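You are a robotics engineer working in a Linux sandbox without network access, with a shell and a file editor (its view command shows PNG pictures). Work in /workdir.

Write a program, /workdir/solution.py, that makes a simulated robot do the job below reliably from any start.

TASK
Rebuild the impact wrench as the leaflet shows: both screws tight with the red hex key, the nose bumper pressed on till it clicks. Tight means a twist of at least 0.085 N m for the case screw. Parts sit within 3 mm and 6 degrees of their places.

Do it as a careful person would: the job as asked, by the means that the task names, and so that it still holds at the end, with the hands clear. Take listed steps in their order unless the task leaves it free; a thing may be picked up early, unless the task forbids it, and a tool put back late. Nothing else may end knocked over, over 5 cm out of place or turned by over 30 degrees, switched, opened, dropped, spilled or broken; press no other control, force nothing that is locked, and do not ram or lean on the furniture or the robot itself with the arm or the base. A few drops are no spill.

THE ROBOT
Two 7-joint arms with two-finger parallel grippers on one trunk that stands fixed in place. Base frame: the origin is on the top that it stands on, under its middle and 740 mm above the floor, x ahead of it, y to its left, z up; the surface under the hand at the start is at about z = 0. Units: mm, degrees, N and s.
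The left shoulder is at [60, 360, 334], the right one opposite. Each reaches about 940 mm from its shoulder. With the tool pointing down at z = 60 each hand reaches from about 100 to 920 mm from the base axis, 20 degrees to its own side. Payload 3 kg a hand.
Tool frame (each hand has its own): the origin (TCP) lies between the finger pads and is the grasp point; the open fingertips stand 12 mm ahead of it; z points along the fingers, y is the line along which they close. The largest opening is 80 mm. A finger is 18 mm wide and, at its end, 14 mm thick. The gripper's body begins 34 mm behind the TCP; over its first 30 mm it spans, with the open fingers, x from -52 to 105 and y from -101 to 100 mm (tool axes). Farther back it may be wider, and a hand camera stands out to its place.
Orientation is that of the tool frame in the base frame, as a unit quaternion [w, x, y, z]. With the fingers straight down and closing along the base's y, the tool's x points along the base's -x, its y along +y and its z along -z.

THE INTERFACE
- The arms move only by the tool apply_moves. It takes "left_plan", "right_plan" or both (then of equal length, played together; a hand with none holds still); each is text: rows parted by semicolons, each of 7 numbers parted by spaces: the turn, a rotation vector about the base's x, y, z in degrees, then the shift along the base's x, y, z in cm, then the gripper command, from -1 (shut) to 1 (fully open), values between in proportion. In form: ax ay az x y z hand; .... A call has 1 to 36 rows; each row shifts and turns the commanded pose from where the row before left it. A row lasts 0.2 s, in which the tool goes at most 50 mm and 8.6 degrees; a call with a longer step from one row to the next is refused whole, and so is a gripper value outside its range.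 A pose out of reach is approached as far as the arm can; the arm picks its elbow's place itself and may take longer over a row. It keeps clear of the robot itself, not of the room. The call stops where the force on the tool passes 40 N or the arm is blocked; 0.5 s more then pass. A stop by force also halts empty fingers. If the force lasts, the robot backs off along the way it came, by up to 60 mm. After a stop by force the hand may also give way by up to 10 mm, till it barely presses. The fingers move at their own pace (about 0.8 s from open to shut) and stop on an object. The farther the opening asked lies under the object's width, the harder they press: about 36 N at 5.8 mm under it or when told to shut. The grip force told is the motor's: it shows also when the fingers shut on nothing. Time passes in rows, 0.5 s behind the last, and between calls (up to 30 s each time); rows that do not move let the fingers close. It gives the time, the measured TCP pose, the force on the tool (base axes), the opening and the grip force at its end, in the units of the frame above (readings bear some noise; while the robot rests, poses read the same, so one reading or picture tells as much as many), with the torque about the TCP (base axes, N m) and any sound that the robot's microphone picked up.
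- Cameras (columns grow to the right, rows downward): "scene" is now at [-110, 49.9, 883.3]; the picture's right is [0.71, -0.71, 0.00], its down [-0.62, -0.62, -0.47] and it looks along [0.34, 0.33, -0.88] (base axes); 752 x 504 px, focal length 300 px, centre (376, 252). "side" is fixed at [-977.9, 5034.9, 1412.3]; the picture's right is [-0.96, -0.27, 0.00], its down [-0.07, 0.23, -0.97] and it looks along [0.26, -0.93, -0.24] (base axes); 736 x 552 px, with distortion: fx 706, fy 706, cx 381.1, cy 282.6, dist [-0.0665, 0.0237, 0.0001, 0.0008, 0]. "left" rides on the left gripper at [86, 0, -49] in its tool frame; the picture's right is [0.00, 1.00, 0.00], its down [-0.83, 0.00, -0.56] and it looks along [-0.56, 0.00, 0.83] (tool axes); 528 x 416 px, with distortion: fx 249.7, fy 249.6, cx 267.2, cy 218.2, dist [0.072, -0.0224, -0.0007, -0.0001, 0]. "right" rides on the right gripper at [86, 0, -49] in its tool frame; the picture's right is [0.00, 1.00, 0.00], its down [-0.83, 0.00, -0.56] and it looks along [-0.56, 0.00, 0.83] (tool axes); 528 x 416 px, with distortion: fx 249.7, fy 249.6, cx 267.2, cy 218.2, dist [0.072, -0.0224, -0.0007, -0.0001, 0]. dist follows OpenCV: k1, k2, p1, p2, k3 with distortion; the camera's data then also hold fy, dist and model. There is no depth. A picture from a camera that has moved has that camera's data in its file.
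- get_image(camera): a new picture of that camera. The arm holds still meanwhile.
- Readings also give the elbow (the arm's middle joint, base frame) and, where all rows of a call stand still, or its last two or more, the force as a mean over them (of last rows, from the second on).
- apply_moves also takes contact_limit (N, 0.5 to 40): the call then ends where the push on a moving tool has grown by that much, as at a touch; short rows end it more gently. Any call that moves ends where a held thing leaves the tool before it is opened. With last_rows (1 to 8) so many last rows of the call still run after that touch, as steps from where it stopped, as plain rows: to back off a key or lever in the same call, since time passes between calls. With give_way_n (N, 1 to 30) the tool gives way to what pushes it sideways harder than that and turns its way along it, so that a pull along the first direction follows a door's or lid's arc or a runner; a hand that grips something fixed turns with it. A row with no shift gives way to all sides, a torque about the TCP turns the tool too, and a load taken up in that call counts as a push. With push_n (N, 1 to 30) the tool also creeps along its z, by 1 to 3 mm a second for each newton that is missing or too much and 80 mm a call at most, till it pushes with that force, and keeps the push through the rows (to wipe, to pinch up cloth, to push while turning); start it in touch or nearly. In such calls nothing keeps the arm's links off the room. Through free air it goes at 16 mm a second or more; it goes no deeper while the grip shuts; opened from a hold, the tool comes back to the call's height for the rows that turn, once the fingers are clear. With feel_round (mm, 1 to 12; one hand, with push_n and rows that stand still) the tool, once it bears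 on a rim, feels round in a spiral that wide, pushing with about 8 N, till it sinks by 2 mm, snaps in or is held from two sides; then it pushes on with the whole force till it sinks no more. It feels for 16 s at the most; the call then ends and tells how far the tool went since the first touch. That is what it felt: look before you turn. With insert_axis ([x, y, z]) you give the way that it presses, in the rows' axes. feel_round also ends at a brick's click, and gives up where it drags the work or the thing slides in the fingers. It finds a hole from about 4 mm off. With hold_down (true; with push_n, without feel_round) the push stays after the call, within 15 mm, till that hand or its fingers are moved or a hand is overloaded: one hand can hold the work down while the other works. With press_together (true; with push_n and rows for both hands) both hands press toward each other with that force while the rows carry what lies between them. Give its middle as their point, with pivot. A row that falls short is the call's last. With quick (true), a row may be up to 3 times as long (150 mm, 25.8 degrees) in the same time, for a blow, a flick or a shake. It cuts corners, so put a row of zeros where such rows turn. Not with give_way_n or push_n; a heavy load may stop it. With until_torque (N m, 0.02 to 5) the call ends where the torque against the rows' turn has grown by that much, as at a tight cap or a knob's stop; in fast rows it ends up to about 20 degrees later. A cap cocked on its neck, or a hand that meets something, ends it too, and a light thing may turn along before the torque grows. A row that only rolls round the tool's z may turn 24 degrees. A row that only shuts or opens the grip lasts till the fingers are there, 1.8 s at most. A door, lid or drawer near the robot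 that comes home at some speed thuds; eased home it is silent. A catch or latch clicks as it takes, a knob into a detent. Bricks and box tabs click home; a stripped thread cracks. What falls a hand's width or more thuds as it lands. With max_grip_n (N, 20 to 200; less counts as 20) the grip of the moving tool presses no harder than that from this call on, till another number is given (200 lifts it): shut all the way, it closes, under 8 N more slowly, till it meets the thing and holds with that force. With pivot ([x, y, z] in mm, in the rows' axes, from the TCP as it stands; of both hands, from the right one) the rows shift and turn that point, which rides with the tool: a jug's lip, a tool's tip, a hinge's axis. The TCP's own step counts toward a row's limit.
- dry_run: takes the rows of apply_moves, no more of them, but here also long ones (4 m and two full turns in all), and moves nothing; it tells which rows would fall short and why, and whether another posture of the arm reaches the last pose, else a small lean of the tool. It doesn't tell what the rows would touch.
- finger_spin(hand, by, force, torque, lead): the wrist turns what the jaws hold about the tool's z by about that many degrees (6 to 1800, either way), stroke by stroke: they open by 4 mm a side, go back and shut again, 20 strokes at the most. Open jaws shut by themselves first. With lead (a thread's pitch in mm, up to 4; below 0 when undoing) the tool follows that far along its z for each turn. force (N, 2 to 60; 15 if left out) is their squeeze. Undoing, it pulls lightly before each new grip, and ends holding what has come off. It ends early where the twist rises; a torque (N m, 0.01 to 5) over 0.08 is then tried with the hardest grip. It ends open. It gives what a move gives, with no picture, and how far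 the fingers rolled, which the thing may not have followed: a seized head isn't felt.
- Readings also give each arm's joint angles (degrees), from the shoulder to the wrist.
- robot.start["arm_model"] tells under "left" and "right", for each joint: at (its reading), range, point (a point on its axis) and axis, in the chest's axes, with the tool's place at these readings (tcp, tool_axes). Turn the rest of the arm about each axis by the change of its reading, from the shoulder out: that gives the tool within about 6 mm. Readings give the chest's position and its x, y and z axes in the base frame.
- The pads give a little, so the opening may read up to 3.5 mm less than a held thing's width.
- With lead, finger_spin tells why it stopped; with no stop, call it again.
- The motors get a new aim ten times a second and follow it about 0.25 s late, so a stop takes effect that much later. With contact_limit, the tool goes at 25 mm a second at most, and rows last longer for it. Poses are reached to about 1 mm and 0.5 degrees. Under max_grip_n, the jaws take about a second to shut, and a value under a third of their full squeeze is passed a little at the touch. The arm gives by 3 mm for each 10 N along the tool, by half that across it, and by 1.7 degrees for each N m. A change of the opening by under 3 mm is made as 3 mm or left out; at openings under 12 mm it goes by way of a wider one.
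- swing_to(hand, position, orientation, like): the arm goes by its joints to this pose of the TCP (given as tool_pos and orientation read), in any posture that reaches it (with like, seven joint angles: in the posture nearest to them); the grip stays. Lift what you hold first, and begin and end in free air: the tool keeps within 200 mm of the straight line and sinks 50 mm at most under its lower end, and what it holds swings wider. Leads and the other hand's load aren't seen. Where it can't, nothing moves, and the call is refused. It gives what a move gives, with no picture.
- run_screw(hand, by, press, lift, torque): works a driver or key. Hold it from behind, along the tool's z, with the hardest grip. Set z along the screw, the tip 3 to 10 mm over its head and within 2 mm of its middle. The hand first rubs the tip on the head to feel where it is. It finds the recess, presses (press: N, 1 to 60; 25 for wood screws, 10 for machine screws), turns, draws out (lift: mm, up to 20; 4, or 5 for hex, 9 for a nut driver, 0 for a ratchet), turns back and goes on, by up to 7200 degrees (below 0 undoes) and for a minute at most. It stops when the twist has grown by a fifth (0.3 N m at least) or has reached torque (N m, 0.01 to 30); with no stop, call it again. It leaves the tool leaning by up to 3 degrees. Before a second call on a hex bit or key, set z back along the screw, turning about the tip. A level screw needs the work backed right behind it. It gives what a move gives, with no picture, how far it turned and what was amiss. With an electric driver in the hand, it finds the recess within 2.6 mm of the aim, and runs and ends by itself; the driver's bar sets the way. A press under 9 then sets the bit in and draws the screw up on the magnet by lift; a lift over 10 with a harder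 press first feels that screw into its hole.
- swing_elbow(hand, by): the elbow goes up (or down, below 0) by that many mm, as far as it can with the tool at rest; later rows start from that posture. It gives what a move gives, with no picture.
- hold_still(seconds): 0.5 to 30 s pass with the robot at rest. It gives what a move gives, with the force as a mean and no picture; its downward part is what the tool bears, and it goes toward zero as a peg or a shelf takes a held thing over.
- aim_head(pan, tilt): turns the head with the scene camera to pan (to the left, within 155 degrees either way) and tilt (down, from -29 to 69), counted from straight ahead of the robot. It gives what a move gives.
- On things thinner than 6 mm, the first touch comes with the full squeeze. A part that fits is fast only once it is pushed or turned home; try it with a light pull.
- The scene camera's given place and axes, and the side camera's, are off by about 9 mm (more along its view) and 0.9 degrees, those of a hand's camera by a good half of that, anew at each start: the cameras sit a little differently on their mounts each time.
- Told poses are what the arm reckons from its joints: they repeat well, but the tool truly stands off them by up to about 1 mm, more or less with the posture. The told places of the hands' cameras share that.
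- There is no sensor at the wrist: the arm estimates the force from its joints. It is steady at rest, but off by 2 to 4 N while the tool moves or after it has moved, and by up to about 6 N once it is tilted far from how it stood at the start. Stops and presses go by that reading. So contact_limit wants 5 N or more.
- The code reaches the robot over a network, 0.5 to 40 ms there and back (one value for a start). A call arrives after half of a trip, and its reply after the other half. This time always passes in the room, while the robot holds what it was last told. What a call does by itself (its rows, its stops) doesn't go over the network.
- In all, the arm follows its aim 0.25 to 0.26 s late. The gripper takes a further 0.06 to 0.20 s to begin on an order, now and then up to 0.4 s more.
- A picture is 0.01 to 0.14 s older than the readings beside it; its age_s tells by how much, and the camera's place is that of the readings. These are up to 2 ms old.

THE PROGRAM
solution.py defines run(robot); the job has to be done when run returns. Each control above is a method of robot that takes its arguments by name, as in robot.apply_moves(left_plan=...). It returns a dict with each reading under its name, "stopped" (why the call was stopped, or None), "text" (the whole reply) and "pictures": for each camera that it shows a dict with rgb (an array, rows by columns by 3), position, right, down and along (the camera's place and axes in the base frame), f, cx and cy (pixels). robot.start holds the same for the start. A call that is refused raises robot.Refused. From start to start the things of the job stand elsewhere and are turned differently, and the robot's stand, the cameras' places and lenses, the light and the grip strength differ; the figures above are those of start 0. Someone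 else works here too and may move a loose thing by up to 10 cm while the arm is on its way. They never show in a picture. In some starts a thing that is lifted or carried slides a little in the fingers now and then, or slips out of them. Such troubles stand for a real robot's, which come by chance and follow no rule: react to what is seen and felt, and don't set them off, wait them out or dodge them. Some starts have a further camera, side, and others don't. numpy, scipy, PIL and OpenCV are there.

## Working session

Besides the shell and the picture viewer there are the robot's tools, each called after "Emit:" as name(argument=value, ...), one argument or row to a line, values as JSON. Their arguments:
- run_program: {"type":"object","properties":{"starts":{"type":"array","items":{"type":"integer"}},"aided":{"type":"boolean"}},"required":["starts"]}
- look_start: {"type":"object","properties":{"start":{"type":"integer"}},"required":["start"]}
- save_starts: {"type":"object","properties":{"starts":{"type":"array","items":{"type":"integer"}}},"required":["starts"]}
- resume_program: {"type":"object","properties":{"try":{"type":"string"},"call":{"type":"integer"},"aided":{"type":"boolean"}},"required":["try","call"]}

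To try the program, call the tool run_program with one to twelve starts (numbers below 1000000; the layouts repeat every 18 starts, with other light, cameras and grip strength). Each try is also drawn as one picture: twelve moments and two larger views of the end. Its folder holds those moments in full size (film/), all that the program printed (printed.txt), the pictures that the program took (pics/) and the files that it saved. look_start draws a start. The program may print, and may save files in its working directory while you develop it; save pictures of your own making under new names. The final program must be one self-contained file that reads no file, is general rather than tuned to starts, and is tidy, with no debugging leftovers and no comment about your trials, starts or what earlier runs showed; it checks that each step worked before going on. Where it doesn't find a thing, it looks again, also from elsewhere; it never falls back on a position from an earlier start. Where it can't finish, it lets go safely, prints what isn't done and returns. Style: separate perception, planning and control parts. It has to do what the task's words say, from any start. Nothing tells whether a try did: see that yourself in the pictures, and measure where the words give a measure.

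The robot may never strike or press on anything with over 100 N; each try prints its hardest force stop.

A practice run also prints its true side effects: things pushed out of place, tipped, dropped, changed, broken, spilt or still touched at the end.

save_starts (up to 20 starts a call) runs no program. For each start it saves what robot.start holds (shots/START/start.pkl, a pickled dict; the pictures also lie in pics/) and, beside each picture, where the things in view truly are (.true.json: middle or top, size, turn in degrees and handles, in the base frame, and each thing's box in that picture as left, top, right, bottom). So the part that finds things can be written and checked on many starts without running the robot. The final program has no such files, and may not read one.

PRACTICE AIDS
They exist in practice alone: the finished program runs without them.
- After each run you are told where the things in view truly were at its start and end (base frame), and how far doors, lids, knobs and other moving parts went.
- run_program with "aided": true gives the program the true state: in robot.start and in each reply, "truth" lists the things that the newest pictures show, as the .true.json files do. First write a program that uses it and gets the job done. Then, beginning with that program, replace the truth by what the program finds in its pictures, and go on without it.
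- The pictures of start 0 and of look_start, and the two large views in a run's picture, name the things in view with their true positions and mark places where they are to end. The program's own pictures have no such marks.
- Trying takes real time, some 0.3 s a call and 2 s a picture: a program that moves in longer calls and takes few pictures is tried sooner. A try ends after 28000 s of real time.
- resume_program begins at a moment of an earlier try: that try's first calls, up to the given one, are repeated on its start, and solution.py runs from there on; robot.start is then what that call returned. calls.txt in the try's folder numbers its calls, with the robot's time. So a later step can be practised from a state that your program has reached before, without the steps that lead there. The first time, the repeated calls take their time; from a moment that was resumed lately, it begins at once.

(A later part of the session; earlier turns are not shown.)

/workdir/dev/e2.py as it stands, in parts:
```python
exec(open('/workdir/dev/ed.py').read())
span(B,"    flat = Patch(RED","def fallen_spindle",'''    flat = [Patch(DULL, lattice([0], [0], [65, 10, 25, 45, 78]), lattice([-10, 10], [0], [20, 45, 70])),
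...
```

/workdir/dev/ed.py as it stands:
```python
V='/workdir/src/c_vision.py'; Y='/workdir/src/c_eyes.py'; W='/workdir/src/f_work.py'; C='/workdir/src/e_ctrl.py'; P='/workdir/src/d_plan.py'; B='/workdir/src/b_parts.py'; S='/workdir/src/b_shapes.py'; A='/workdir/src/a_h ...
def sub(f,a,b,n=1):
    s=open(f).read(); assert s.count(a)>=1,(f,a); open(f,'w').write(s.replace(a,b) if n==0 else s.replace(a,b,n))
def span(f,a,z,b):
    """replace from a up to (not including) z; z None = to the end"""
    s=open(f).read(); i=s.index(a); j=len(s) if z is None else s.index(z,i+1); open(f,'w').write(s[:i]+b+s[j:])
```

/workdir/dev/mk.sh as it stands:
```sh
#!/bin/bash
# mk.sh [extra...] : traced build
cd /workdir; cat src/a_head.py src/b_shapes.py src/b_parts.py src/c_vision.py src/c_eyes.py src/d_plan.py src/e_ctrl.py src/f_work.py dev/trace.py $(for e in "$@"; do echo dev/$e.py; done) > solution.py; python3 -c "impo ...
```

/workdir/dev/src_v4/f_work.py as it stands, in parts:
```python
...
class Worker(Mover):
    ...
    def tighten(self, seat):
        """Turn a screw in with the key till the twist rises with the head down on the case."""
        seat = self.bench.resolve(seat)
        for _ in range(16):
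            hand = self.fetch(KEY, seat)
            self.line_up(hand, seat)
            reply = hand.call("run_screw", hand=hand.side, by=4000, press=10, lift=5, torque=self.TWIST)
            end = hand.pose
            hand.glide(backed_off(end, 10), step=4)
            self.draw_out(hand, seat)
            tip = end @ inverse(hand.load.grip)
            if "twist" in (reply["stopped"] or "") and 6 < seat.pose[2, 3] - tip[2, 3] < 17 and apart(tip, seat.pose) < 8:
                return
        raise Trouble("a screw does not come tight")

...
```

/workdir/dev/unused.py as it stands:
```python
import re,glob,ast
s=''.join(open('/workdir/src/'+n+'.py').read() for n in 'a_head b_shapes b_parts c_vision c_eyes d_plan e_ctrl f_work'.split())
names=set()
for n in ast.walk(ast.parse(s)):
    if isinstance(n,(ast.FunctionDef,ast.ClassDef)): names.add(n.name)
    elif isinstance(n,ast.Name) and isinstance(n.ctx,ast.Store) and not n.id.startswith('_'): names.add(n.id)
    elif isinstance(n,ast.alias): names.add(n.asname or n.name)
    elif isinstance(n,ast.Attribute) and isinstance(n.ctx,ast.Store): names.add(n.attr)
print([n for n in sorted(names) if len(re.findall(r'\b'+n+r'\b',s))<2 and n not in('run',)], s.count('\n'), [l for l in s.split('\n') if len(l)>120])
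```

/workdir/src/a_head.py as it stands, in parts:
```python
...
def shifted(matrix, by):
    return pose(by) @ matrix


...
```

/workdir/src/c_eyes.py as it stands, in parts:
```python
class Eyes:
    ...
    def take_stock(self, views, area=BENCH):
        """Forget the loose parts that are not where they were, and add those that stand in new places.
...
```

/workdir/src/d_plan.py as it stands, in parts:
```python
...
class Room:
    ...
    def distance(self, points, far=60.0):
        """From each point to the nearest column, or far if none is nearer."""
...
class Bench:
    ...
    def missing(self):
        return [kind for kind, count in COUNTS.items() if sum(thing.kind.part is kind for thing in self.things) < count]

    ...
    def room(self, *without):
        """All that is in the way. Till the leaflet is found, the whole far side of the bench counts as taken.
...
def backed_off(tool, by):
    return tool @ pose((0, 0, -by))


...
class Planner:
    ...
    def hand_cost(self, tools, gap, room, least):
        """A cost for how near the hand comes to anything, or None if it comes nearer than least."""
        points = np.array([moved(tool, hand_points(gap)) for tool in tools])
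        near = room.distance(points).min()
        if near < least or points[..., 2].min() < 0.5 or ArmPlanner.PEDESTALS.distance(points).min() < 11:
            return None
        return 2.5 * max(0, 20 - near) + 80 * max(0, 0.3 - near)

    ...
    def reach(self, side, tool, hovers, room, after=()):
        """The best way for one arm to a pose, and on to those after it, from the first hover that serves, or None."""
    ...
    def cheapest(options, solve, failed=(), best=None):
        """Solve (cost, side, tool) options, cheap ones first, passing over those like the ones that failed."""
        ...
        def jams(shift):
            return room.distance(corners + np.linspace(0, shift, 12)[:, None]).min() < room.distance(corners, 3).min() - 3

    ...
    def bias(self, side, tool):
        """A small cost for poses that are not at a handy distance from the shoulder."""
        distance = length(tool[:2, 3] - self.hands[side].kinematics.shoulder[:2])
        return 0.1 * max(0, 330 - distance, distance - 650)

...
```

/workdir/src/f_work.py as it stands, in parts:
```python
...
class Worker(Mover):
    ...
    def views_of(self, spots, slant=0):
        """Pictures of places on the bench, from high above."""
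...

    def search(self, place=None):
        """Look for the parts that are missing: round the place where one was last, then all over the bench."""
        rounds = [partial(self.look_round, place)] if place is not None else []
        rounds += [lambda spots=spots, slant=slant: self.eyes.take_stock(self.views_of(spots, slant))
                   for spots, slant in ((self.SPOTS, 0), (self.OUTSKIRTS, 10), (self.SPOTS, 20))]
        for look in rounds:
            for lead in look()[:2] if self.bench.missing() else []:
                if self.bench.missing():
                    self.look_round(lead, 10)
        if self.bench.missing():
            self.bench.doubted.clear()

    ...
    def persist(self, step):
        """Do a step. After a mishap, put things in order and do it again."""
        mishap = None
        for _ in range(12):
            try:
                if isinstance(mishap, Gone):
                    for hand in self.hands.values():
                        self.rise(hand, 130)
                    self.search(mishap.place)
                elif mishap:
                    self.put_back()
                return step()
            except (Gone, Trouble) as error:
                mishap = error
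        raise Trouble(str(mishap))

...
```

```bash
cd /workdir && cat src/c_vision.py; cat src/e_ctrl.py
```

```text
# =============================================================================
# Perception
# =============================================================================

MOUNT = pose((86, 0, -49.3), (0, -34.23, 0)) @ pose(turn=(0, 0, 90))
BENCH = np.array([(0, -560), (760, 680)])


def nudged(where, values):
    """A pose shifted by the first three values, and turned about its origin by the other three."""
    matrix = pose(where[:3, 3] + values[:3], values[3:6])
    matrix[:3, :3] = matrix[:3, :3] @ where[:3, :3]
    return matrix


class Camera:
    """What has been learnt of a hand's camera: how it sits off its mount, and how it shows the bench's wood."""

    def __init__(self):
        self.offset = np.zeros(6)
        self.wood = None


class View:
    """One picture of a hand's camera, with its lens and the pose of the hand."""

    def __init__(self, picture, source, gap):
        self.source, self.gap = source, gap
        axes = np.array([picture["right"], picture["down"], picture["along"]], float).T
        self.told = pose(picture["position"], Rotation.from_matrix(axes).as_rotvec(degrees=True))
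        self.tool = self.told @ inverse(MOUNT)
        self.screens = [(fingers_shape(gap), self.tool)]
        self.focal = np.array([picture["f"], picture.get("fy", picture["f"])], float)
        self.centre = np.array([picture["cx"], picture["cy"]], float)
        self.dist = np.array(picture.get("dist", np.zeros(5)), float)
        self.rgb = np.asarray(picture["rgb"], np.float32)
        self.size = np.array(self.rgb.shape[1::-1])
        slopes = [ndimage.gaussian_filter(self.rgb, (0.8, 0.8, 0), order=order) for order in ((0, 1, 0), (1, 0, 0))]
        self.slopes = np.concatenate(slopes, 2)
        self.painted = {}

    @property
    def camera(self):
        return self.camera_at(self.source.offset)

    def camera_at(self, offset):
        return self.told @ pose(offset[:3], offset[3:6])

    @cached_property
    def colours(self):
        """Each pixel's redness, yellowness and lightness against the wood of the bench."""
        logs = np.log(cv2.GaussianBlur(self.rgb, (0, 0), 0.7) + 4)
        colours = np.dstack([logs[..., 0] - logs[..., 1], logs[..., 1] - logs[..., 2], logs[..., 1]])
        if self.source.wood is None:
            pixels = self.project(lattice(range(150, 500, 10), range(-450, 550, 10), [0]))
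            self.source.wood = np.median(sample(colours, pixels[self.inside(pixels)]), 0)
        colours = colours - self.source.wood
        wooden = length(colours[..., :2]) < 0.05
        return colours - (0, 0, np.median(colours[wooden, 2]) if wooden.mean() > 0.03 else 0)

    @cached_property
    def clear(self):
        """One for the pixels that show something other than the fingers."""
        mask = np.ones(self.rgb.shape[:2], np.uint8)
        for shape, where in self.screens:
            for solid in shape.solids:
                hull = cv2.convexHull(self.project(moved(where, solid.corners())).astype(np.int32))
                cv2.fillConvexPoly(mask, hull, 0)
        return cv2.erode(mask, np.ones((7, 7)), borderValue=0)

    def cells(self, points):
        """The rows and columns at which points show, or the nearest on the picture's border."""
        return tuple(np.moveaxis(np.clip(self.project(points) + 0.5, 0, self.size - 1).astype(int), -1, 0)[::-1])

    def shows(self, points):
        return self.clear[self.cells(points)] > 0

    def likeness(self, paint, points):
        """How like a paint the picture is where points show, and whether they do show."""
        if paint not in self.painted:
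            self.painted[paint] = (paint.likeness(self.colours) * self.clear).astype(np.float32)
        cells = self.cells(points)
        return self.painted[paint][cells], self.clear[cells]

    def pixels(self, points):
        """Where points, given in the camera's frame, show in the picture."""
        depth = np.maximum(points[..., 2], 1.0)
        x, y = points[..., 0] / depth, points[..., 1] / depth
        k1, k2, p1, p2, k3 = self.dist
        r2 = np.minimum(x * x + y * y, 2.5)
        swell = 1 + r2 * (k1 + r2 * (k2 + r2 * k3))
        bent = [x * swell + 2 * p1 * x * y + p2 * (r2 + 2 * x * x), y * swell + p1 * (r2 + 2 * y * y) + 2 * p2 * x * y]
        return np.stack(bent, -1) * self.focal + self.centre

    def project(self, points):
        return self.pixels(moved(inverse(self.camera), points))

    def inside(self, pixels, margin=4):
        return np.all((pixels >= margin) & (pixels < self.size - margin), -1)

    def trusted(self, old, new):
        """A pose as this view has measured it, but at its old distance if the view is too flat to tell that."""
        ray = new[:3, 3] - self.camera[:3, 3]
        level = ray * (1, 1, 0) / length(ray[:2])
        doubt = np.clip((np.degrees(np.arctan2(length(ray[:2]), -ray[2])) - 52) / 12, 0, 1)
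        return shifted(new, doubt * ((old - new)[:3, 3] @ level) * level)

    def contrast(self, pixels, normals):
        """How fast the colour changes across edges at these pixels."""
        slopes = sample(self.slopes, pixels)
        return length(slopes[..., :3] * normals[..., :1] + slopes[..., 3:] * normals[..., 1:])


def steady(views):
    """The last of a camera's views, with only the edges that stay put: those of the fingers and of what they hold."""
    view = copy(views[-1])
    view.slopes = np.median([each.slopes for each in views], 0)
    return view


def sample(image, pixels):
    """The picture's values at pixels that need not be whole."""
    x = np.clip(pixels[..., 0], 0, image.shape[1] - 1.001)
    y = np.clip(pixels[..., 1], 0, image.shape[0] - 1.001)
    i, j = y.astype(int), x.astype(int)
    u, v = (x - j).astype(np.float32), (y - i).astype(np.float32)
    if image.ndim == 3:
        u, v = u[..., None], v[..., None]
    upper, lower = (image[row, j] * (1 - u) + image[row, j + 1] * u for row in (i, i + 1))
    return upper * (1 - v) + lower * v


@dataclass
class Sighting:
    """A shape in a view. place(values) is its pose in the camera's frame; screens may hide it."""
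    view: View
    shape: Shape
    place: object
    screens: list = field(default_factory=list)

    def edges(self, values):
        """The visible edge points in the shape's frame, with their pixels and normals."""
        place = self.place(values)
        points, tangents = self.shape.edges(inverse(place)[:3, 3])
        ahead = moved(place, points)
        pixels = self.view.pixels(ahead)
        run = self.view.pixels(moved(place, points + 0.1 * tangents)) - pixels
        keep = self.view.inside(pixels) & (ahead[:, 2] > 20)
        keep &= length(run) > 0.03 * self.view.focal[0] / np.maximum(ahead[:, 2], 20)
        for screen, where in self.screens:
            into = inverse(where) @ self.view.camera
            keep &= ~screen.hides(moved(into, ahead), into[:3, 3])
        normals = run[keep, ::-1] * (1, -1) / length(run[keep])[:, None]
        return points[keep], pixels[keep], normals


def nearest_edges(view, pixels, normals, reach):
    """For each pixel, how far along its normal the picture has an edge, and a weight for that edge."""
    steps = np.arange(-reach - 1, reach + 1.01, 0.5)
    across = pixels[:, None] + steps[:, None] * normals[:, None]
    aside = normals[:, None, ::-1] * (0.7, -0.7)
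    strength = (view.contrast(across + aside, normals[:, None]) + view.contrast(across - aside, normals[:, None])) / 2
    left, middle, right = strength[:, :-2], strength[:, 1:-1], strength[:, 2:]
    merit = np.where((middle >= left) & (middle > right), middle, 0) * np.exp(-(steps[1:-1] / reach) ** 2)
    rows, best = np.arange(len(pixels)), merit.argmax(1)
    a, b, c = left[rows, best], middle[rows, best], right[rows, best]
    offsets = steps[1:-1][best] + 0.25 * (a - c) / np.minimum(a - 2 * b + c, -1e-6)
    found = merit[rows, best] > 0
    return np.where(found, offsets, 0), found * b * b / (b * b + 25)


@dataclass
class Fit:
    values: np.ndarray
    match: float
    count: int

    @property
    def support(self):
        """How many more of the edge points lie on edges than would by chance."""
        return (self.match - 0.2) * self.count


def fit_edges(sightings, start, sigmas, prior=None, reaches=(3, 2, 1.5, 1.5)):
    """Adjust the values till the shapes' edges lie on the pictures' edges, within sigmas of the prior."""
    values = np.array(start, float)
    prior = values.copy() if prior is None else np.array(prior, float)
    stiffness = np.diag(1 / np.square(np.array(sigmas, float)))
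    for reach in reaches:
        rows, offsets, weights = [], [], []
        for sighting in sightings:
            points, pixels, normals = sighting.edges(values)
            beside = [sighting.view.pixels(moved(sighting.place(values + 0.01 * unit), points))
                      for unit in np.eye(len(values))]
            rows.append((((np.array(beside) - pixels) * normals).sum(-1) / 0.01).T)
            offset, weight = nearest_edges(sighting.view, pixels, normals, reach)
            offsets.append(offset)
            weights.append(weight)
        rows, offsets, weights = np.concatenate(rows), np.concatenate(offsets), np.concatenate(weights)
        step = np.zeros(len(values))
        for _ in range(4):
            trust = weights / (1 + ((offsets - rows @ step) / (0.35 * reach)) ** 2) / 2.0
            normal = rows.T @ (rows * trust[:, None]) + stiffness
            step = np.linalg.solve(normal, rows.T @ (trust * offsets) + stiffness @ (prior - values))
        values += step
    agree = weights * np.exp(-((offsets - rows @ step) / 1.0) ** 2)
    return Fit(values, float(agree.mean()) if len(agree) else 0.0, len(agree))


def best_overlay(sighting, starts, shifts, liking=1.0):
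    """Of all the starting values, each with all the shifts, the one that puts the edges on the most contrast."""
    view, best, most = sighting.view, np.array(starts[0], float), 0
    for values in np.array(starts, float):
        points, _, normals = (column[::2] for column in sighting.edges(values))
        place = sighting.place(values)
        axes = np.array([sighting.place(values + unit)[:3, 3] - place[:3, 3] for unit in np.eye(6)[:3]])
        pixels = view.pixels(moved(place, points) + (shifts @ axes)[:, None])
        contrast = np.minimum(view.contrast(pixels, normals), 12) * view.inside(pixels, 0)
        merits = liking * contrast.sum(1) / (len(points) + 10)
        if merits.max() > most:
            best, most = np.r_[values[:3] + shifts[merits.argmax()], values[3:]], merits.max()
    return best


def paint_share(views, paint, points):
    """How like a paint the pictures are, on the whole, at each set of points. Also how much of each set shows."""
    total = shown = 0
    for view in views:
        likeness, shows = view.likeness(paint, points)
        total, shown = total + likeness, shown + shows
    seen = shown > 0
    return (total / np.maximum(shown, 1)).sum(-1) / np.maximum(seen.sum(-1), 1), seen.mean(-1)


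def colour_match(views, shape, spots, yaw):
    """How well the pictures' colours agree with a shape that stands at each of the spots, from 0 to 1."""
    match, turn = 0, standing((0, 0, 0), yaw)
    for patch in shape.patches:
        inside, seen = paint_share(views, patch.paint, spots[:, None] + moved(turn, patch.inside))
        outside, _ = paint_share(views, patch.paint, spots[:, None] + moved(turn, patch.outside))
        match += (inside - outside) * np.minimum(1, 1.5 * seen) / len(shape.patches)
    return match


def likely_poses(views, shape, level, count, area=BENCH):
    """The upright poses on a level at which the pictures' colours are most like a shape's."""
    spots = lattice(*(np.arange(low, high, shape.step) for low, high in area.T), [level])
    first = shape.patches[0]
    spots = spots[paint_share(views, first.paint, spots[:, None] + first.inside[:1])[0] > 0.25]
    if not len(spots):
        return []
    matches = np.array([colour_match(views, shape, spots, yaw) for yaw in shape.yaws])
    yaws, matches = np.array(shape.yaws)[matches.argmax(0)], matches.max(0)
    poses = []
    while len(poses) < count and matches.max() > 0.2:
        best = matches.argmax()
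        poses.append(standing(spots[best], yaws[best]))
        matches[length(spots - spots[best]) < max(15, 0.8 * shape.reach)] = 0
    return poses


def square(half, step):
    """Level shifts that cover a square."""
    ticks = np.arange(-half, half + 0.01, step)
    return lattice(ticks, ticks, [0])


def measure(view, shape, guess, screens, span, turns=(0,), rise=0.01, tilt=0.01, by_colour=False):
    """The pose near a guess at which a shape fits a picture best, and how well its edges match there.

    It is looked for within span sideways, at each of the turns; rise and tilt tell how far else it may be off.
    Turns that go all round are tried a sector at a time.
    """
    def liking(shifts, turn):
        colours = by_colour and colour_match([view], shape, guess[:3, 3] + shifts, yaw_of(guess) + turn)
        return 0.3 + np.maximum(0, colours)

    shifts, spin, fits = square(span, max(0.8, span / 10)), 5 if len(shape.turns) > 1 else 0.01, []
    sectors = [list(some) for _, some in groupby(turns, lambda turn: np.ptp(turns) > 180 and round(turn / 45))]
    screens = view.screens + screens
    for look, some in product(shape.looks, sectors):
        sighting = Sighting(view, look, lambda values: inverse(view.camera) @ nudged(guess, values), screens)
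        start = best_overlay(sighting, [(0, 0, 0, 0, 0, turn) for turn in some], shifts, liking(shifts, np.mean(some)))
        fits.append(fit_edges([sighting], start, (span, span, rise, tilt, tilt, spin), np.r_[np.zeros(5), start[5]]))
    fit = max(fits, key=lambda fit: fit.support * liking(fit.values[None, :3], fit.values[5]))
    return nudged(guess, fit.values), fit.match * min(1, fit.count / 25)


def judge(views, shape, guess, screens, span, turns):
    """The pose near a guess at which a shape stands, and how sure that is by edges and colours, from 0 to 1."""
    top = moved(guess, shape.patches[0].inside)
    showing = sorted(views, key=lambda view: length(view.camera[:3, 3] - top[0]) + 500 * (1 - view.shows(top).mean()))
    fits = [measure(view, shape, guess, screens, span, turns, by_colour=True) for view in showing[:2] if shape.curves]
    where, match = max(fits, key=lambda fit: fit[1], default=(guess, 0.6))
    return where, match * colour_match(views, shape, where[None, :3, 3], yaw_of(where))[0]


# =============================================================================
# Control
# =============================================================================

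class Link:
    """The robot, with its newest readings."""

    def __init__(self, robot):
        self.robot = robot
        self.readings = dict(robot.start)
        self.sounds = []

    @property
    def clicked(self):
        return any("snap" in sound or "click" in sound for sound in self.sounds)

    def call(self, name, **arguments):
        try:
            reply = getattr(self.robot, name)(**arguments)
        except self.robot.Refused as refusal:
            raise Refusal(f"{name} was refused: {refusal}") from refusal
        self.readings.update(reply)
        self.sounds += [reply["heard"]] if reply.get("heard") else []
        return reply


class Hand:
    """The moves of one arm and its gripper."""

    def __init__(self, link, side):
        self.link, self.side = link, side
        self.kinematics = Kinematics(link.readings["arm_model"][side], link.readings["chest position"])
        self.planner = ArmPlanner(self.kinematics)
        self.opening = self.gap
        self.load = None
        self.aimed = self.pose

    def reading(self, name):
        return np.array(self.link.readings[f"{self.side}_{name}"], float)

    @property
    def pose(self):
        w, x, y, z = self.reading("orientation")
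        return pose(self.reading("tool_pos"), Rotation.from_quat([x, y, z, w]).as_rotvec(degrees=True))

    @property
    def joints(self):
        return self.reading("joint angles")

    @property
    def gap(self):
        return float(self.reading("finger_gap"))

    @property
    def held_pose(self):
        return self.pose @ inverse(self.load.grip)

    def call(self, name, **arguments):
        """Make a move, and make sure afterwards that what was held is still there."""
        reply = self.link.call(name, **arguments)
        if self.load and (self.gap < max(2, self.load.kind.width - 5) or "left the tool" in (reply["stopped"] or "")):
            load, self.load = self.load, None
            self.set_fingers(load.kind.release)
            raise Gone(load.kind, self.pose)
        return reply

    def shut_on(self, thing):
        """Shut the fingers on a thing. Whether they hold it."""
        self.set_fingers(0)
        if not -4.5 < self.gap - thing.kind.width < 2 or self.gap < 2:
            self.set_fingers(thing.kind.opening)
            return False
        self.load = Load(thing, inverse(settled(thing, self.pose)))
        return True

    def plan(self, rows):
        """The argument that plays rows of (turn, shift) with the present grip."""
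        grip = np.clip(self.opening / 40 - 1, -1, 1)
        text = "; ".join(" ".join(f"{value:.4f}" for value in (*row[:3], *row[3:] / 10, grip)) for row in rows)
        return {f"{self.side}_plan": text}

    def play(self, rows, **options):
        rows = np.array(rows, float).reshape(-1, 6)
        for first in range(0, len(rows), 36):
            reply = self.call("apply_moves", **self.plan(rows[first:first + 36]), **options)
            if reply["stopped"]:
                break
        return reply

    def rows_through(self, targets, step):
        """Rows shift the arm's aim. After a free move that lies nearer to the last target than the reading does."""
        rows, start = [], self.pose
        miss = way_between(start, self.aimed)
        if length(miss[:3]) < 1 and length(miss[3:]) < 1.5:
            start = nudged(start, 0.6 * np.roll(miss, 3))
        for target, stride in zip(targets, np.broadcast_to(step, len(targets))):
            way = way_between(start, target)
            count = int(max(1, np.ceil(length(way[:3]) / 8), np.ceil(length(way[3:]) / stride)))
            rows += [way / count] * count
            start = target
        return rows

    def glide(self, *targets, step=20.0, **options):
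        """Move in straight lines through poses, step mm a row; each leg may have its own step."""
        rows, self.aimed = self.rows_through(targets, step), targets[-1]
        return self.play(rows, **options)

    def settle(self, target):
        """Take out the error that is left at the end of a move, if it is more than the arm's usual one."""
        miss = way_between(self.pose, target)
        if length(miss[:3]) > 0.8 or length(miss[3:]) > 1.1:
            self.glide(target)

    def can_glide(self, *targets):
        rows = np.array(self.rows_through(targets, 40))
        rows = [some.sum(0) for some in np.array_split(rows, min(36, len(rows)))]
        reply = self.link.call("dry_run", **self.plan(rows))
        return "would fall short" not in reply["text"]

    def swing(self, joints, tool=None):
        """Go to a posture joint by joint, in pieces that keep near a straight line."""
        start, end = self.pose, self.kinematics.tool(joints) if tool is None else tool
        half = (self.joints + joints) / 2
        middle, small = self.kinematics.tool(half)[:3, 3], np.abs(joints - self.joints).max() < 20
        if small or (length(middle - (start + end)[:3, 3] / 2) < 130 and middle[2] > min(start[2, 3], end[2, 3]) - 30):
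            x, y, z, w = Rotation.from_matrix(end[:3, :3]).as_quat()
            try:
                reply = self.call("swing_to", hand=self.side, position=end[:3, 3].tolist(),
                                  orientation=[float(v) for v in (w, x, y, z)], like=[float(q) for q in joints])
                if reply["stopped"]:
                    raise Trouble(f"the {self.side} arm was stopped: {reply['stopped']}")
                return
            except Refusal:
                if small:
                    self.planner.barred.append(joints)
                    raise
        self.swing(half)
        self.swing(joints, tool)

    def set_fingers(self, opening, **options):
        self.opening = opening
        return self.play(np.zeros((2, 6)), **options)
```

```bash
cd /workdir && sed -n 1,140p src/d_plan.py | head -5; grep -n "^class \|    def " src/d_plan.py; sed -n '/^class Bench/,/^class Seat\|^class Reach\|^class Planner/p' src/d_plan.py | head -150
```

```text
# =============================================================================
# Planning
# =============================================================================
15:class Kinematics:
20:    def __init__(self, model, chest):
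35:    def links(self, joints):
47:    def tool(self, joints):
53:    def margin(self, joints):
57:    def postures(self, tool, step=3.0):
84:    def follow(self, joints, tool):
153:class Room:
156:    def __init__(self, columns):
159:    def distance(self, points, far=60.0):
178:class Thing:
184:class Load:
187:    def __init__(self, thing, taken):
191:    def place(self, slide):
196:    def grip(self):
201:class Bench:
212:    def __init__(self):
219:    def plate(self):
222:    def resolve(self, seat):
230:    def loose(self, kind=None):
233:    def fitted(self):
236:    def doubt(self, thing):
240:    def missing(self):
243:    def height_at(self, where, within=50):
248:    def shapes(self, *without):
253:    def screens(self, where, *without):
258:    def room(self, *without):
270:class Seat:
285:    def hovers(self):
288:    def admits(self, where):
300:class ArmPlanner:
308:    def __init__(self, kinematics):
313:    def spheres(self, joints, load=()):
327:    def body(self, joints, with_hand=True):
332:    def clearance(self, joints, room, other, load=(), with_hand=True):
345:    def awkwardness(self, joints):
352:    def posture_for(self, tools, room, other, now):
380:    def way(self, start, end, rooms, other, load=()):
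384:        def clear(steps):
392:        def free(*stops):
415:    def explored(self, start, end, clear):
476:class Reach:
487:class Planner:
490:    def __init__(self, hands, bench):
493:    def hand_cost(self, tools, gap, room, least):
501:    def way(self, hand, joints):
512:    def level_way(self, hand, way):
523:    def reach(self, side, tool, hovers, room, after=()):
542:    def cheapest(options, solve, failed=(), best=None):
556:    def grips(self, thing, room, lean):
569:    def taking(self, thing, seat=None, failed=(), without=()):
573:        def solve(side, tool):
593:    def blocker(self, thing, failed):
601:    def shoves(self, thing):
606:        def crowding(shift):
609:        def jams(shift):
615:    def shoving(self, thing, shift):
630:    def free_places(self, side, thing):
639:    def home_seat(self, thing):
648:    def spare_seat(self, hand, then):
661:    def looking(self, side, point, distance, slant=0.0, bearings=range(0, 360, 30)):
672:        def solve(_, tool):
680:    def hovering(self, sides, where, sink=0):
686:    def meeting(self, side, kind, grip):
711:    def righting(self, side, kind, grip):
726:    def idle_body(self, reach):
729:    def bias(self, side, tool):
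734:    def can_place(self, hand, seat):
737:    def placing(self, side, thing, grip, seat, failed=(), first=False):
750:        def solve(_, tool):
class Bench:
    """What is known of the places of things. A thing that a hand holds is not among them."""

    # Loose things may get moved, so ways through the air keep above the tallest of them.
    COVER = Room([(350, 50, 0, 300, 600, 0, 92)])
    # The wall behind the bench, the posts at its ends and what stands on the next benches.
    SHED = [(840, 0, 0, 100, 3000, 0, 3000), *((840, y, 0, 200, 300, 0, 3000) for y in (1000, -1000)),
            *((400, y, 0, 500, 450, 0, 260) for y in (1400, -1400))]
    ROBOT_FEET = [(0, 0, 0, 0, 0, 45, 100), (60, 360, 0, 0, 0, 72, 141), (60, -360, 0, 0, 0, 72, 141)]
    FAR_SIDE = [(720 + 8.5 * step, 50, 0, 220 - 8.5 * step, 650, 0, 33 * (step + 1)) for step in range(8)]

    def __init__(self):
        self.fixtures = {}
        self.things = []
        self.carried = set()    # the kinds that have been in the fingers, and so may have fallen
        self.doubted = []       # the things that may have been seen wrongly

    @property
    def plate(self):
        return self.fixtures[JIG]

    def resolve(self, seat):
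        """A seat that is given in the frame of its base, in the robot's frame."""
        places = dict(self.shapes(*self.loose()))
        base = places.get(seat.base, self.plate)
        where = base @ seat.pose
        aside = (places.get(seat.over, where) - where)[:3, 3] * (0.5, 0.5, 0)
        return replace(seat, pose=shifted(where, aside), landmark=(seat.base, base))

    def loose(self, kind=None):
        return [thing for thing in self.things if not thing.fitted and kind in (None, thing.kind.part)]

    def fitted(self):
        return [thing for thing in self.things if thing.fitted]

    def doubt(self, thing):
        self.things.remove(thing)
        self.doubted.append(thing)

    def missing(self):
        return [kind for kind, count in COUNTS.items() if sum(thing.kind.part is kind for thing in self.things) < count]

    def height_at(self, where, within=50):
        """The top of the parts that stand near a place."""
        near = [thing for thing in self.things if apart(thing.pose, where) < within]
        return max((thing.pose[2, 3] + thing.kind.height for thing in near), default=0)

    def shapes(self, *without):
        """The shapes and poses of all that stands on the bench."""
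        parts = [(thing.kind.shape, thing.pose) for thing in self.things if thing not in without]
        return [*self.fixtures.items(), *parts]

    def screens(self, where, *without):
        """The shapes and poses of what may hide a place from a hand's camera."""
        return [(shape, at) for shape, at in self.shapes(*without)
                if apart(at, where) < shape.reach + 90 and shape is not LEAFLET]

    def room(self, *without):
        """All that is in the way. Till the leaflet is found, the whole far side of the bench counts as taken.

        What the things that are left out stand on counts as a little lower, so that the fingers may come near to it.
        """
        feet = [thing.pose[2, 3] for thing in without if thing in self.things]
        columns = [(*column[:6], column[6] - 3 * any(abs(column[6] - foot) < 0.6 for foot in feet))
                   for shape, where in self.shapes(*without) for column in shape.columns(where)]
        return Room(columns + self.SHED + ([] if LEAFLET in self.fixtures else self.FAR_SIDE))


@dataclass
class Seat:
```

```bash
cd /workdir && sed -n '/    def shoves/,/    def blocker\|    def free_places\|    def looking/p' src/d_plan.py | head -90
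```

```text
    def shoves(self, thing):
        """The shifts along the bench that give a thing more room and do not jam it, the best first."""
        room = Room([*self.bench.room(thing).columns, *ArmPlanner.PEDESTALS.columns])
        corners, foot = moved(thing.pose, thing.kind.shape.corners), thing.pose[:3, 3]

        def crowding(shift):
            return 0.15 * length((foot + shift)[:2] - BENCH.mean(0)) - room.distance(foot + shift, 130)

        def jams(shift):
            return room.distance(corners + np.linspace(0, shift, 12)[:, None]).min() < room.distance(corners, 3).min() - 3

        shifts = [by * heading(yaw_of(thing.pose) + bearing) for by in (60, 120) for bearing in range(0, 360, 30)]
        return sorted((shift for shift in shifts if crowding(shift) < crowding(0) and not jams(shift)), key=crowding)

    def shoving(self, thing, shift):
        """How to get the shut fingers behind a thing to push it by a shift, or None."""
        room, others, way, options = self.bench.room(), self.bench.room(thing), shift / length(shift), []
        line = thing.pose[:3, 3] + (0, 0, max(1.5, thing.kind.height - 35)) - np.arange(120)[:, None] * way
        behind = line[np.argmax(Room(thing.kind.shape.columns(thing.pose)).distance(line) > 26)]
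        for yaw, lean in product(range(0, 360, 30), (0, 20, 40, -20, -40)):
            tips = pointing_down(behind + (0, 0, 9 * abs(heading(lean)[1])), yaw) @ pose(turn=(0, -lean, 0))
            tool = backed_off(tips, FINGERTIP)
            start = self.hand_cost([backed_off(tool, by) for by in (0, 35, 70)], 0, room, 3)
            slide = start is not None and self.hand_cost([shifted(tool, by) for by in np.linspace(0, shift, 8)], 0, others, 3)
            if start is not None and slide is not None:
                options += [(slide + abs(lean) / 2 + self.bias(side, tool), side, tool) for side in self.hands]
        return self.cheapest(options, lambda side, tool: self.reach(side, tool, [backed_off(tool, by) for by in (120, 80)],
                                                                    room, [shifted(tool, shift)]))

    def free_places(self, side, thing):
```

```bash
cd /workdir && cp -r src dev/src_v11 && cat > /tmp/e1.py <<'EOF'
exec(open('/workdir/dev/ed.py').read())
sub(P,'''        def jams(shift):
            return room.distance(corners + np.linspace(0, shift, 12)[:, None]).min() < room.distance(corners, 3).min() - 3
''','''        def jams(shift):
            swept = corners + np.linspace(0, shift, 12)[:, None]
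            return room.distance(swept).min() < room.distance(corners, 3).min() - 3
''')
sub(P,'''            slide = start is not None and self.hand_cost([shifted(tool, by) for by in np.linspace(0, shift, 8)], 0, others, 3)
            if start is not None and slide is not None:
                options += [(slide + abs(lean) / 2 + self.bias(side, tool), side, tool) for side in self.hands]
        return self.cheapest(options, lambda side, tool: self.reach(side, tool, [backed_off(tool, by) for by in (120, 80)],
                                                                    room, [shifted(tool, shift)]))
''','''            stroke = [shifted(tool, by) for by in np.linspace(0, shift, 8)]
            slide = None if start is None else self.hand_cost(stroke, 0, others, 3)
            if slide is not None:
                options += [(slide + abs(lean) / 2 + self.bias(side, tool), side, tool) for side in self.hands]

        def solve(side, tool):
            return self.reach(side, tool, [backed_off(tool, by) for by in (120, 80)], room, [shifted(tool, shift)])

        return self.cheapest(options, solve)
''')
sub(W,'''    def search(self, place=None):
        """Look for the parts that are missing: round the place where one was last, then all over the bench."""
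        rounds = [partial(self.look_round, place)] if place is not None else []
        rounds += [lambda spots=spots, slant=slant: self.eyes.take_stock(self.views_of(spots, slant))
                   for spots, slant in ((self.SPOTS, 0), (self.OUTSKIRTS, 10), (self.SPOTS, 20))]
''','''    def look_over(self, spots, slant):
        """Take stock from pictures of many places: together, then one by one, as some may not show what others do."""
        views = self.views_of(spots, slant)
        leads = self.eyes.take_stock(views)
        for view in views:
            if self.bench.missing():
                leads += self.eyes.take_stock([view])
        return leads

    def search(self, place=None):
        """Look for the parts that are missing: round the place where one was last, then all over the bench."""
        rounds = [partial(self.look_round, place)] if place is not None else []
        rounds += [partial(self.look_over, *sweep) for sweep in ((self.SPOTS, 0), (self.OUTSKIRTS, 10), (self.SPOTS, 20))]
''')
sub(W,"for _ in range(12):\n            try:\n                if isinstance","for _ in range(16):\n            try:\n                if isinstance")
EOF
python3 /tmp/e1.py; bash dev/mk.sh; python3 dev/unused.py; cat dev/trace.py; cat dev/x_cut.py dev/x_cut2.py
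```

```text
['__post_init__'] 2556 ['        rounds += [partial(self.look_over, *sweep) for sweep in ((self.SPOTS, 0), (self.OUTSKIRTS, 10), (self.SPOTS, 20))]']

# ---- development only: logging
import pickle,time,functools
np.set_printoptions(precision=1,suppress=True,linewidth=170)
LOG=open('log.txt','w'); STATE=dict(n=0,tag='',depth=0,t=0)
def log(*a): print('%6.1f'%STATE['t'],'  '*STATE['depth'],*a,file=LOG,flush=True)
def brief(x):
    if isinstance(x,np.ndarray) and x.shape==(4,4): return '<%.1f %.1f %.1f y%.1f t%.1f>'%(*x[:3,3],yaw_of(x),min(tilt_of(x),180-tilt_of(x)))
    if isinstance(x,Thing): return x.kind.name.split()[-1]+brief(x.pose)
    if isinstance(x,Kind): return x.name
    if isinstance(x,Hand): return x.side
    if isinstance(x,Reach): return 'Reach(%s %s hover%.0f c%.0f q%s)'%(x.side,brief(x.tool),length(x.hover[:3,3]-x.tool[:3,3]),x.cost,x.joints.round())
    if isinstance(x,Seat): return 'seat'+brief(x.pose)
    if isinstance(x,Shape): return 'shape'
    if isinstance(x,dict): return 'reply'
    if isinstance(x,(list,tuple)): return '['+' '.join(map(brief,x))+']'
    if isinstance(x,float): return '%.2f'%x
    return str(x)[:90]
def traced(cls,*names):
    for name in names:
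        def wrap(f,name=name):
            def g(self,*a,**k):
                log('>',name,*map(brief,a)); STATE['depth']+=1; old=STATE['tag']; STATE['tag']=name+''.join('_'+x.kind.name.split()[-1] for x in [(y.load and y.load.thing) if isinstance(y,Hand) else y for y in a] if isinstance(x,Thing))[:12]
                try: r=f(self,*a,**k)
                except Exception as e: log('!!',name,repr(e)); raise
                finally: STATE['depth']-=1; STATE['tag']=old
                if r is not None: log('<',name,brief(r))
                return r
            return g
        if hasattr(cls,name): setattr(cls,name,wrap(getattr(cls,name)))
_call=Link.call
def call(self,name,**k):
    STATE['n']+=1
    try: r=_call(self,name,**k)
    except Exception as e: log('#%d'%STATE['n'],name,'REFUSED',str(e)[:300]); raise
    R=self.readings; STATE['t']=R['time']
    side=k.get('hand') or ('left' if 'left_plan' in k else 'right' if 'right_plan' in k else None)
    if name=='get_image':
        d={a:b for a,b in R.items() if a not in('pictures',)}; d['pic']=r['pictures'][k['camera']]; d['cam']=k['camera']; d.update(STATE.get('extra',lambda:{})())
        pickle.dump(d,open('%04d_%s.pkl'%(STATE['n'],STATE['tag']),'wb'))
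    elif name=='dry_run':
        if 'short' in r['text']: log('#%d dry'%STATE['n'],r['text'][:260].replace('\n',' | '))
    elif side:
        rest=[l for l in r['text'].split('\n') if not l.startswith(('chest','head','left_','right_','time','left m','right m','left j','right j'))]
        w,x,y,z=R[side+'_orientation']; T=pose(R[side+'_tool_pos'],Rotation.from_quat([x,y,z,w]).as_rotvec(degrees=True))
        log('#%d'%STATE['n'],name[:5],side[0],brief(T),'F',np.array(R[side+'_contact_force']),'gap',R[side+'_finger_gap'],{a:b for a,b in k.items() if a not in('hand','left_plan','right_plan','position','orientation','like','insert_axis')} or '',
            'dq%.0f'%np.abs(np.array(k['like'])-R[side+'_joint angles']).max() if 'like' in k else '',' | '.join(rest).replace('the force on the tool changed by as much as was asked','TOUCH').split('; the commanded pose')[0][:500])
    return r
Link.call=call
traced(Mover,'take','shove','grasp','make_room','set_down','bring','insert','let_go','draw_out','put','lay_down','pass_over','take_fallen','stand_up')
traced(Worker,'fit','tighten','return_key','survey','calibrate','search','press_bumper','true_anvil')
traced(Eyes,'find','aim','seated','drive')
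KINDS={k.name:k for k in COUNTS}
def truth_of(kind,where):
    T=[t for t in STATE['link'].readings.get('truth',[]) if t['name']==kind.name]
    if not T: return ''
    c=moved(where,(0,0,kind.height/2)); t=min(T,key=lambda t:length(c-t['centre']))
    return 'err%s yaw%.0f tilt%.0f'%(c-t['centre'],wrapped(yaw_of(where)-t['yaw'],180)*bool(kind.period),t['tilt'])
def wrapf(name,after):
    f=globals()[name]
    def g(*a,**k):
        r=f(*a,**k); after(r,*a,**k); return r
    globals()[name]=g
def wrapm(cls,name,after):
    f=getattr(cls,name)
    def g(*a,**k):
        r=f(*a,**k); after(r,*a,**k); return r
    setattr(cls,name,g)
NAMES={k.shape:k for k in COUNTS}
def _m(r,view,shape,guess,*a,**k):
    if not STATE.get('quiet'): log('measure',NAMES[shape].name if shape in NAMES else 'fixture','m%.2f'%r[1],np.roll(way_between(guess,r[0]),3),truth_of(NAMES[shape],r[0]) if shape in NAMES else brief(r[0]))
wrapf('measure',_m)
wrapm(Eyes,'correct_grip',lambda f,e,view,hand:log('grip m%.2f'%f.match,f.values,truth_of(hand.load.kind,view.tool@inverse(hand.load.grip))))
wrapm(Eyes,'refind_grip',lambda f,e,views,hand:log('REGRIP m%.2f'%f.match,f.values,truth_of(hand.load.kind,views[-1].tool@inverse(hand.load.grip))))
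wrapm(Eyes,'true_camera',lambda r,e,views:log('camera',r,views[0].source.offset,brief(e.bench.plate)))
_stock=Eyes.take_stock
def stock(self,*a):
    old=list(self.bench.things); STATE['quiet']=True; r=_stock(self,*a); STATE['quiet']=False
    for t in old:
        if t not in self.bench.things: log('STOCK -',brief(t))
    for t in self.bench.things:
        if t not in old: log('STOCK +',brief(t),truth_of(t.kind,t.pose) if old else '')
    if r: log('LEADS',brief(r))
    return r
Eyes.take_stock=stock
_init=Worker.__init__
def init(w,robot):
    _init(w,robot); STATE['link']=w.link; STATE['w']=w
    STATE['extra']=lambda:dict(things=[(t.kind.name,t.pose.copy(),t.fitted) for t in w.bench.things],held={s:(h.load.kind.name,h.load.grip.copy(),copy(h.load.thing.pose)) for s,h in w.hands.items() if h.load},
        fixtures={n:w.bench.fixtures[globals()[n]] for n in ('JIG','RACK','LEAFLET','STAND') if globals()[n] in w.bench.fixtures},cams={s:(c.offset.copy(),c.wood) for s,c in w.eyes.cameras.items()})
Worker.__init__=init
for _c in (Trouble,Gone):
    def _i(self,*a,_o=_c.__init__): _o(self,*a); type(self) is Refusal or print('t%.0f #%d'%(STATE['t'],STATE['n']),type(self).__name__,self)
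    _c.__init__=_i

def true_thing(kind,where):
    T=[t for t in STATE['link'].readings.get('truth',[]) if t['name']==kind.name]
    c=moved(where,(0,0,kind.height/2))
    return min(T,key=lambda t:length(c-t['centre'])) if T else None
def _lined(target,w,hand,seat,*_):
    kind=hand.load.kind; t=true_thing(kind,hand.held_pose); v=STATE.get('view'); y0=STATE.get('y0')
    if t and seat.landmark and seat.base is not RACK and y0 is not None:
        err=moved(v.tool@inverse(hand.load.grip),(0,0,kind.height/2))-t['centre']; goal=target@inverse(hand.load.grip)
        spots=[np.array((285,y0,0))+d for d in ([PIN_RADIUS*heading(a) for a in PIN_BEARINGS] if kind is GEAR else [(0,41,0),(0,-41,0)] if kind in(SCREW,KEY) else [(0,0,0)])]
        miss=min(((goal[:3,3]-err-s)[:2] for s in spots),key=length); R=target[:2,:2]
        log('MISS',kind.name.split()[-1],hand.side[0],'%.2f'%length(miss),'tool %.2f %.2f'%tuple(R.T@miss),'grip %.2f %.2f'%tuple(R.T@-err[:2]),'tilt %.1f'%t['tilt'])
wrapm(Mover,'line_up',_lined)
def _looked(v,e,hand):
    STATE['view']=v
    for t in STATE['link'].readings.get('truth',[]):
        if t['name']=='thrust washer' and 'y0' not in STATE: STATE['y0']=round((t['centre'][1]+125)/50)*50
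wrapm(Eyes,'look',_looked)

wrapm(Planner,'level_way',lambda r,p,hand,way:log('LEVEL',r and len(r),len(way),'dq%.0f'%np.abs(way[-1]-hand.joints).max()))
wrapm(Planner,'way',lambda r,p,hand,joints:hand.load and log('WAY',len(r),(joints-hand.joints).round()))

class _Cut(BaseException): pass
_c2=Link.call
def _call2(self,name,**k):
    if STATE['t']>1500: raise _Cut()
    return _c2(self,name,**k)
Link.call=_call2
_run=run
def run(robot):
    try: _run(robot)
    except _Cut: print('cut')

class _Cut(BaseException): pass
_c2=Link.call
def _call2(self,name,**k):
    if STATE['t']>2300: raise _Cut()
    return _c2(self,name,**k)
Link.call=_call2
_run=run
def run(robot):
    try: _run(robot)
    except _Cut: print('cut')
```

```bash
cd /workdir && cat > /tmp/e2.py <<'EOF'
exec(open('/workdir/dev/ed.py').read())
sub(W,'''        rounds += [partial(self.look_over, *sweep) for sweep in ((self.SPOTS, 0), (self.OUTSKIRTS, 10), (self.SPOTS, 20))]
''','''        rounds += [partial(self.look_over, spots, slant)
                   for spots, slant in ((self.SPOTS, 0), (self.OUTSKIRTS, 10), (self.SPOTS, 20))]
''')
EOF
python3 /tmp/e2.py; sed 's/2300/4500/' dev/x_cut2.py > dev/x_cut3.py; bash dev/mk.sh x_cut3; python3 dev/unused.py; sync
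```

```text
['__post_init__'] 2557 []
```

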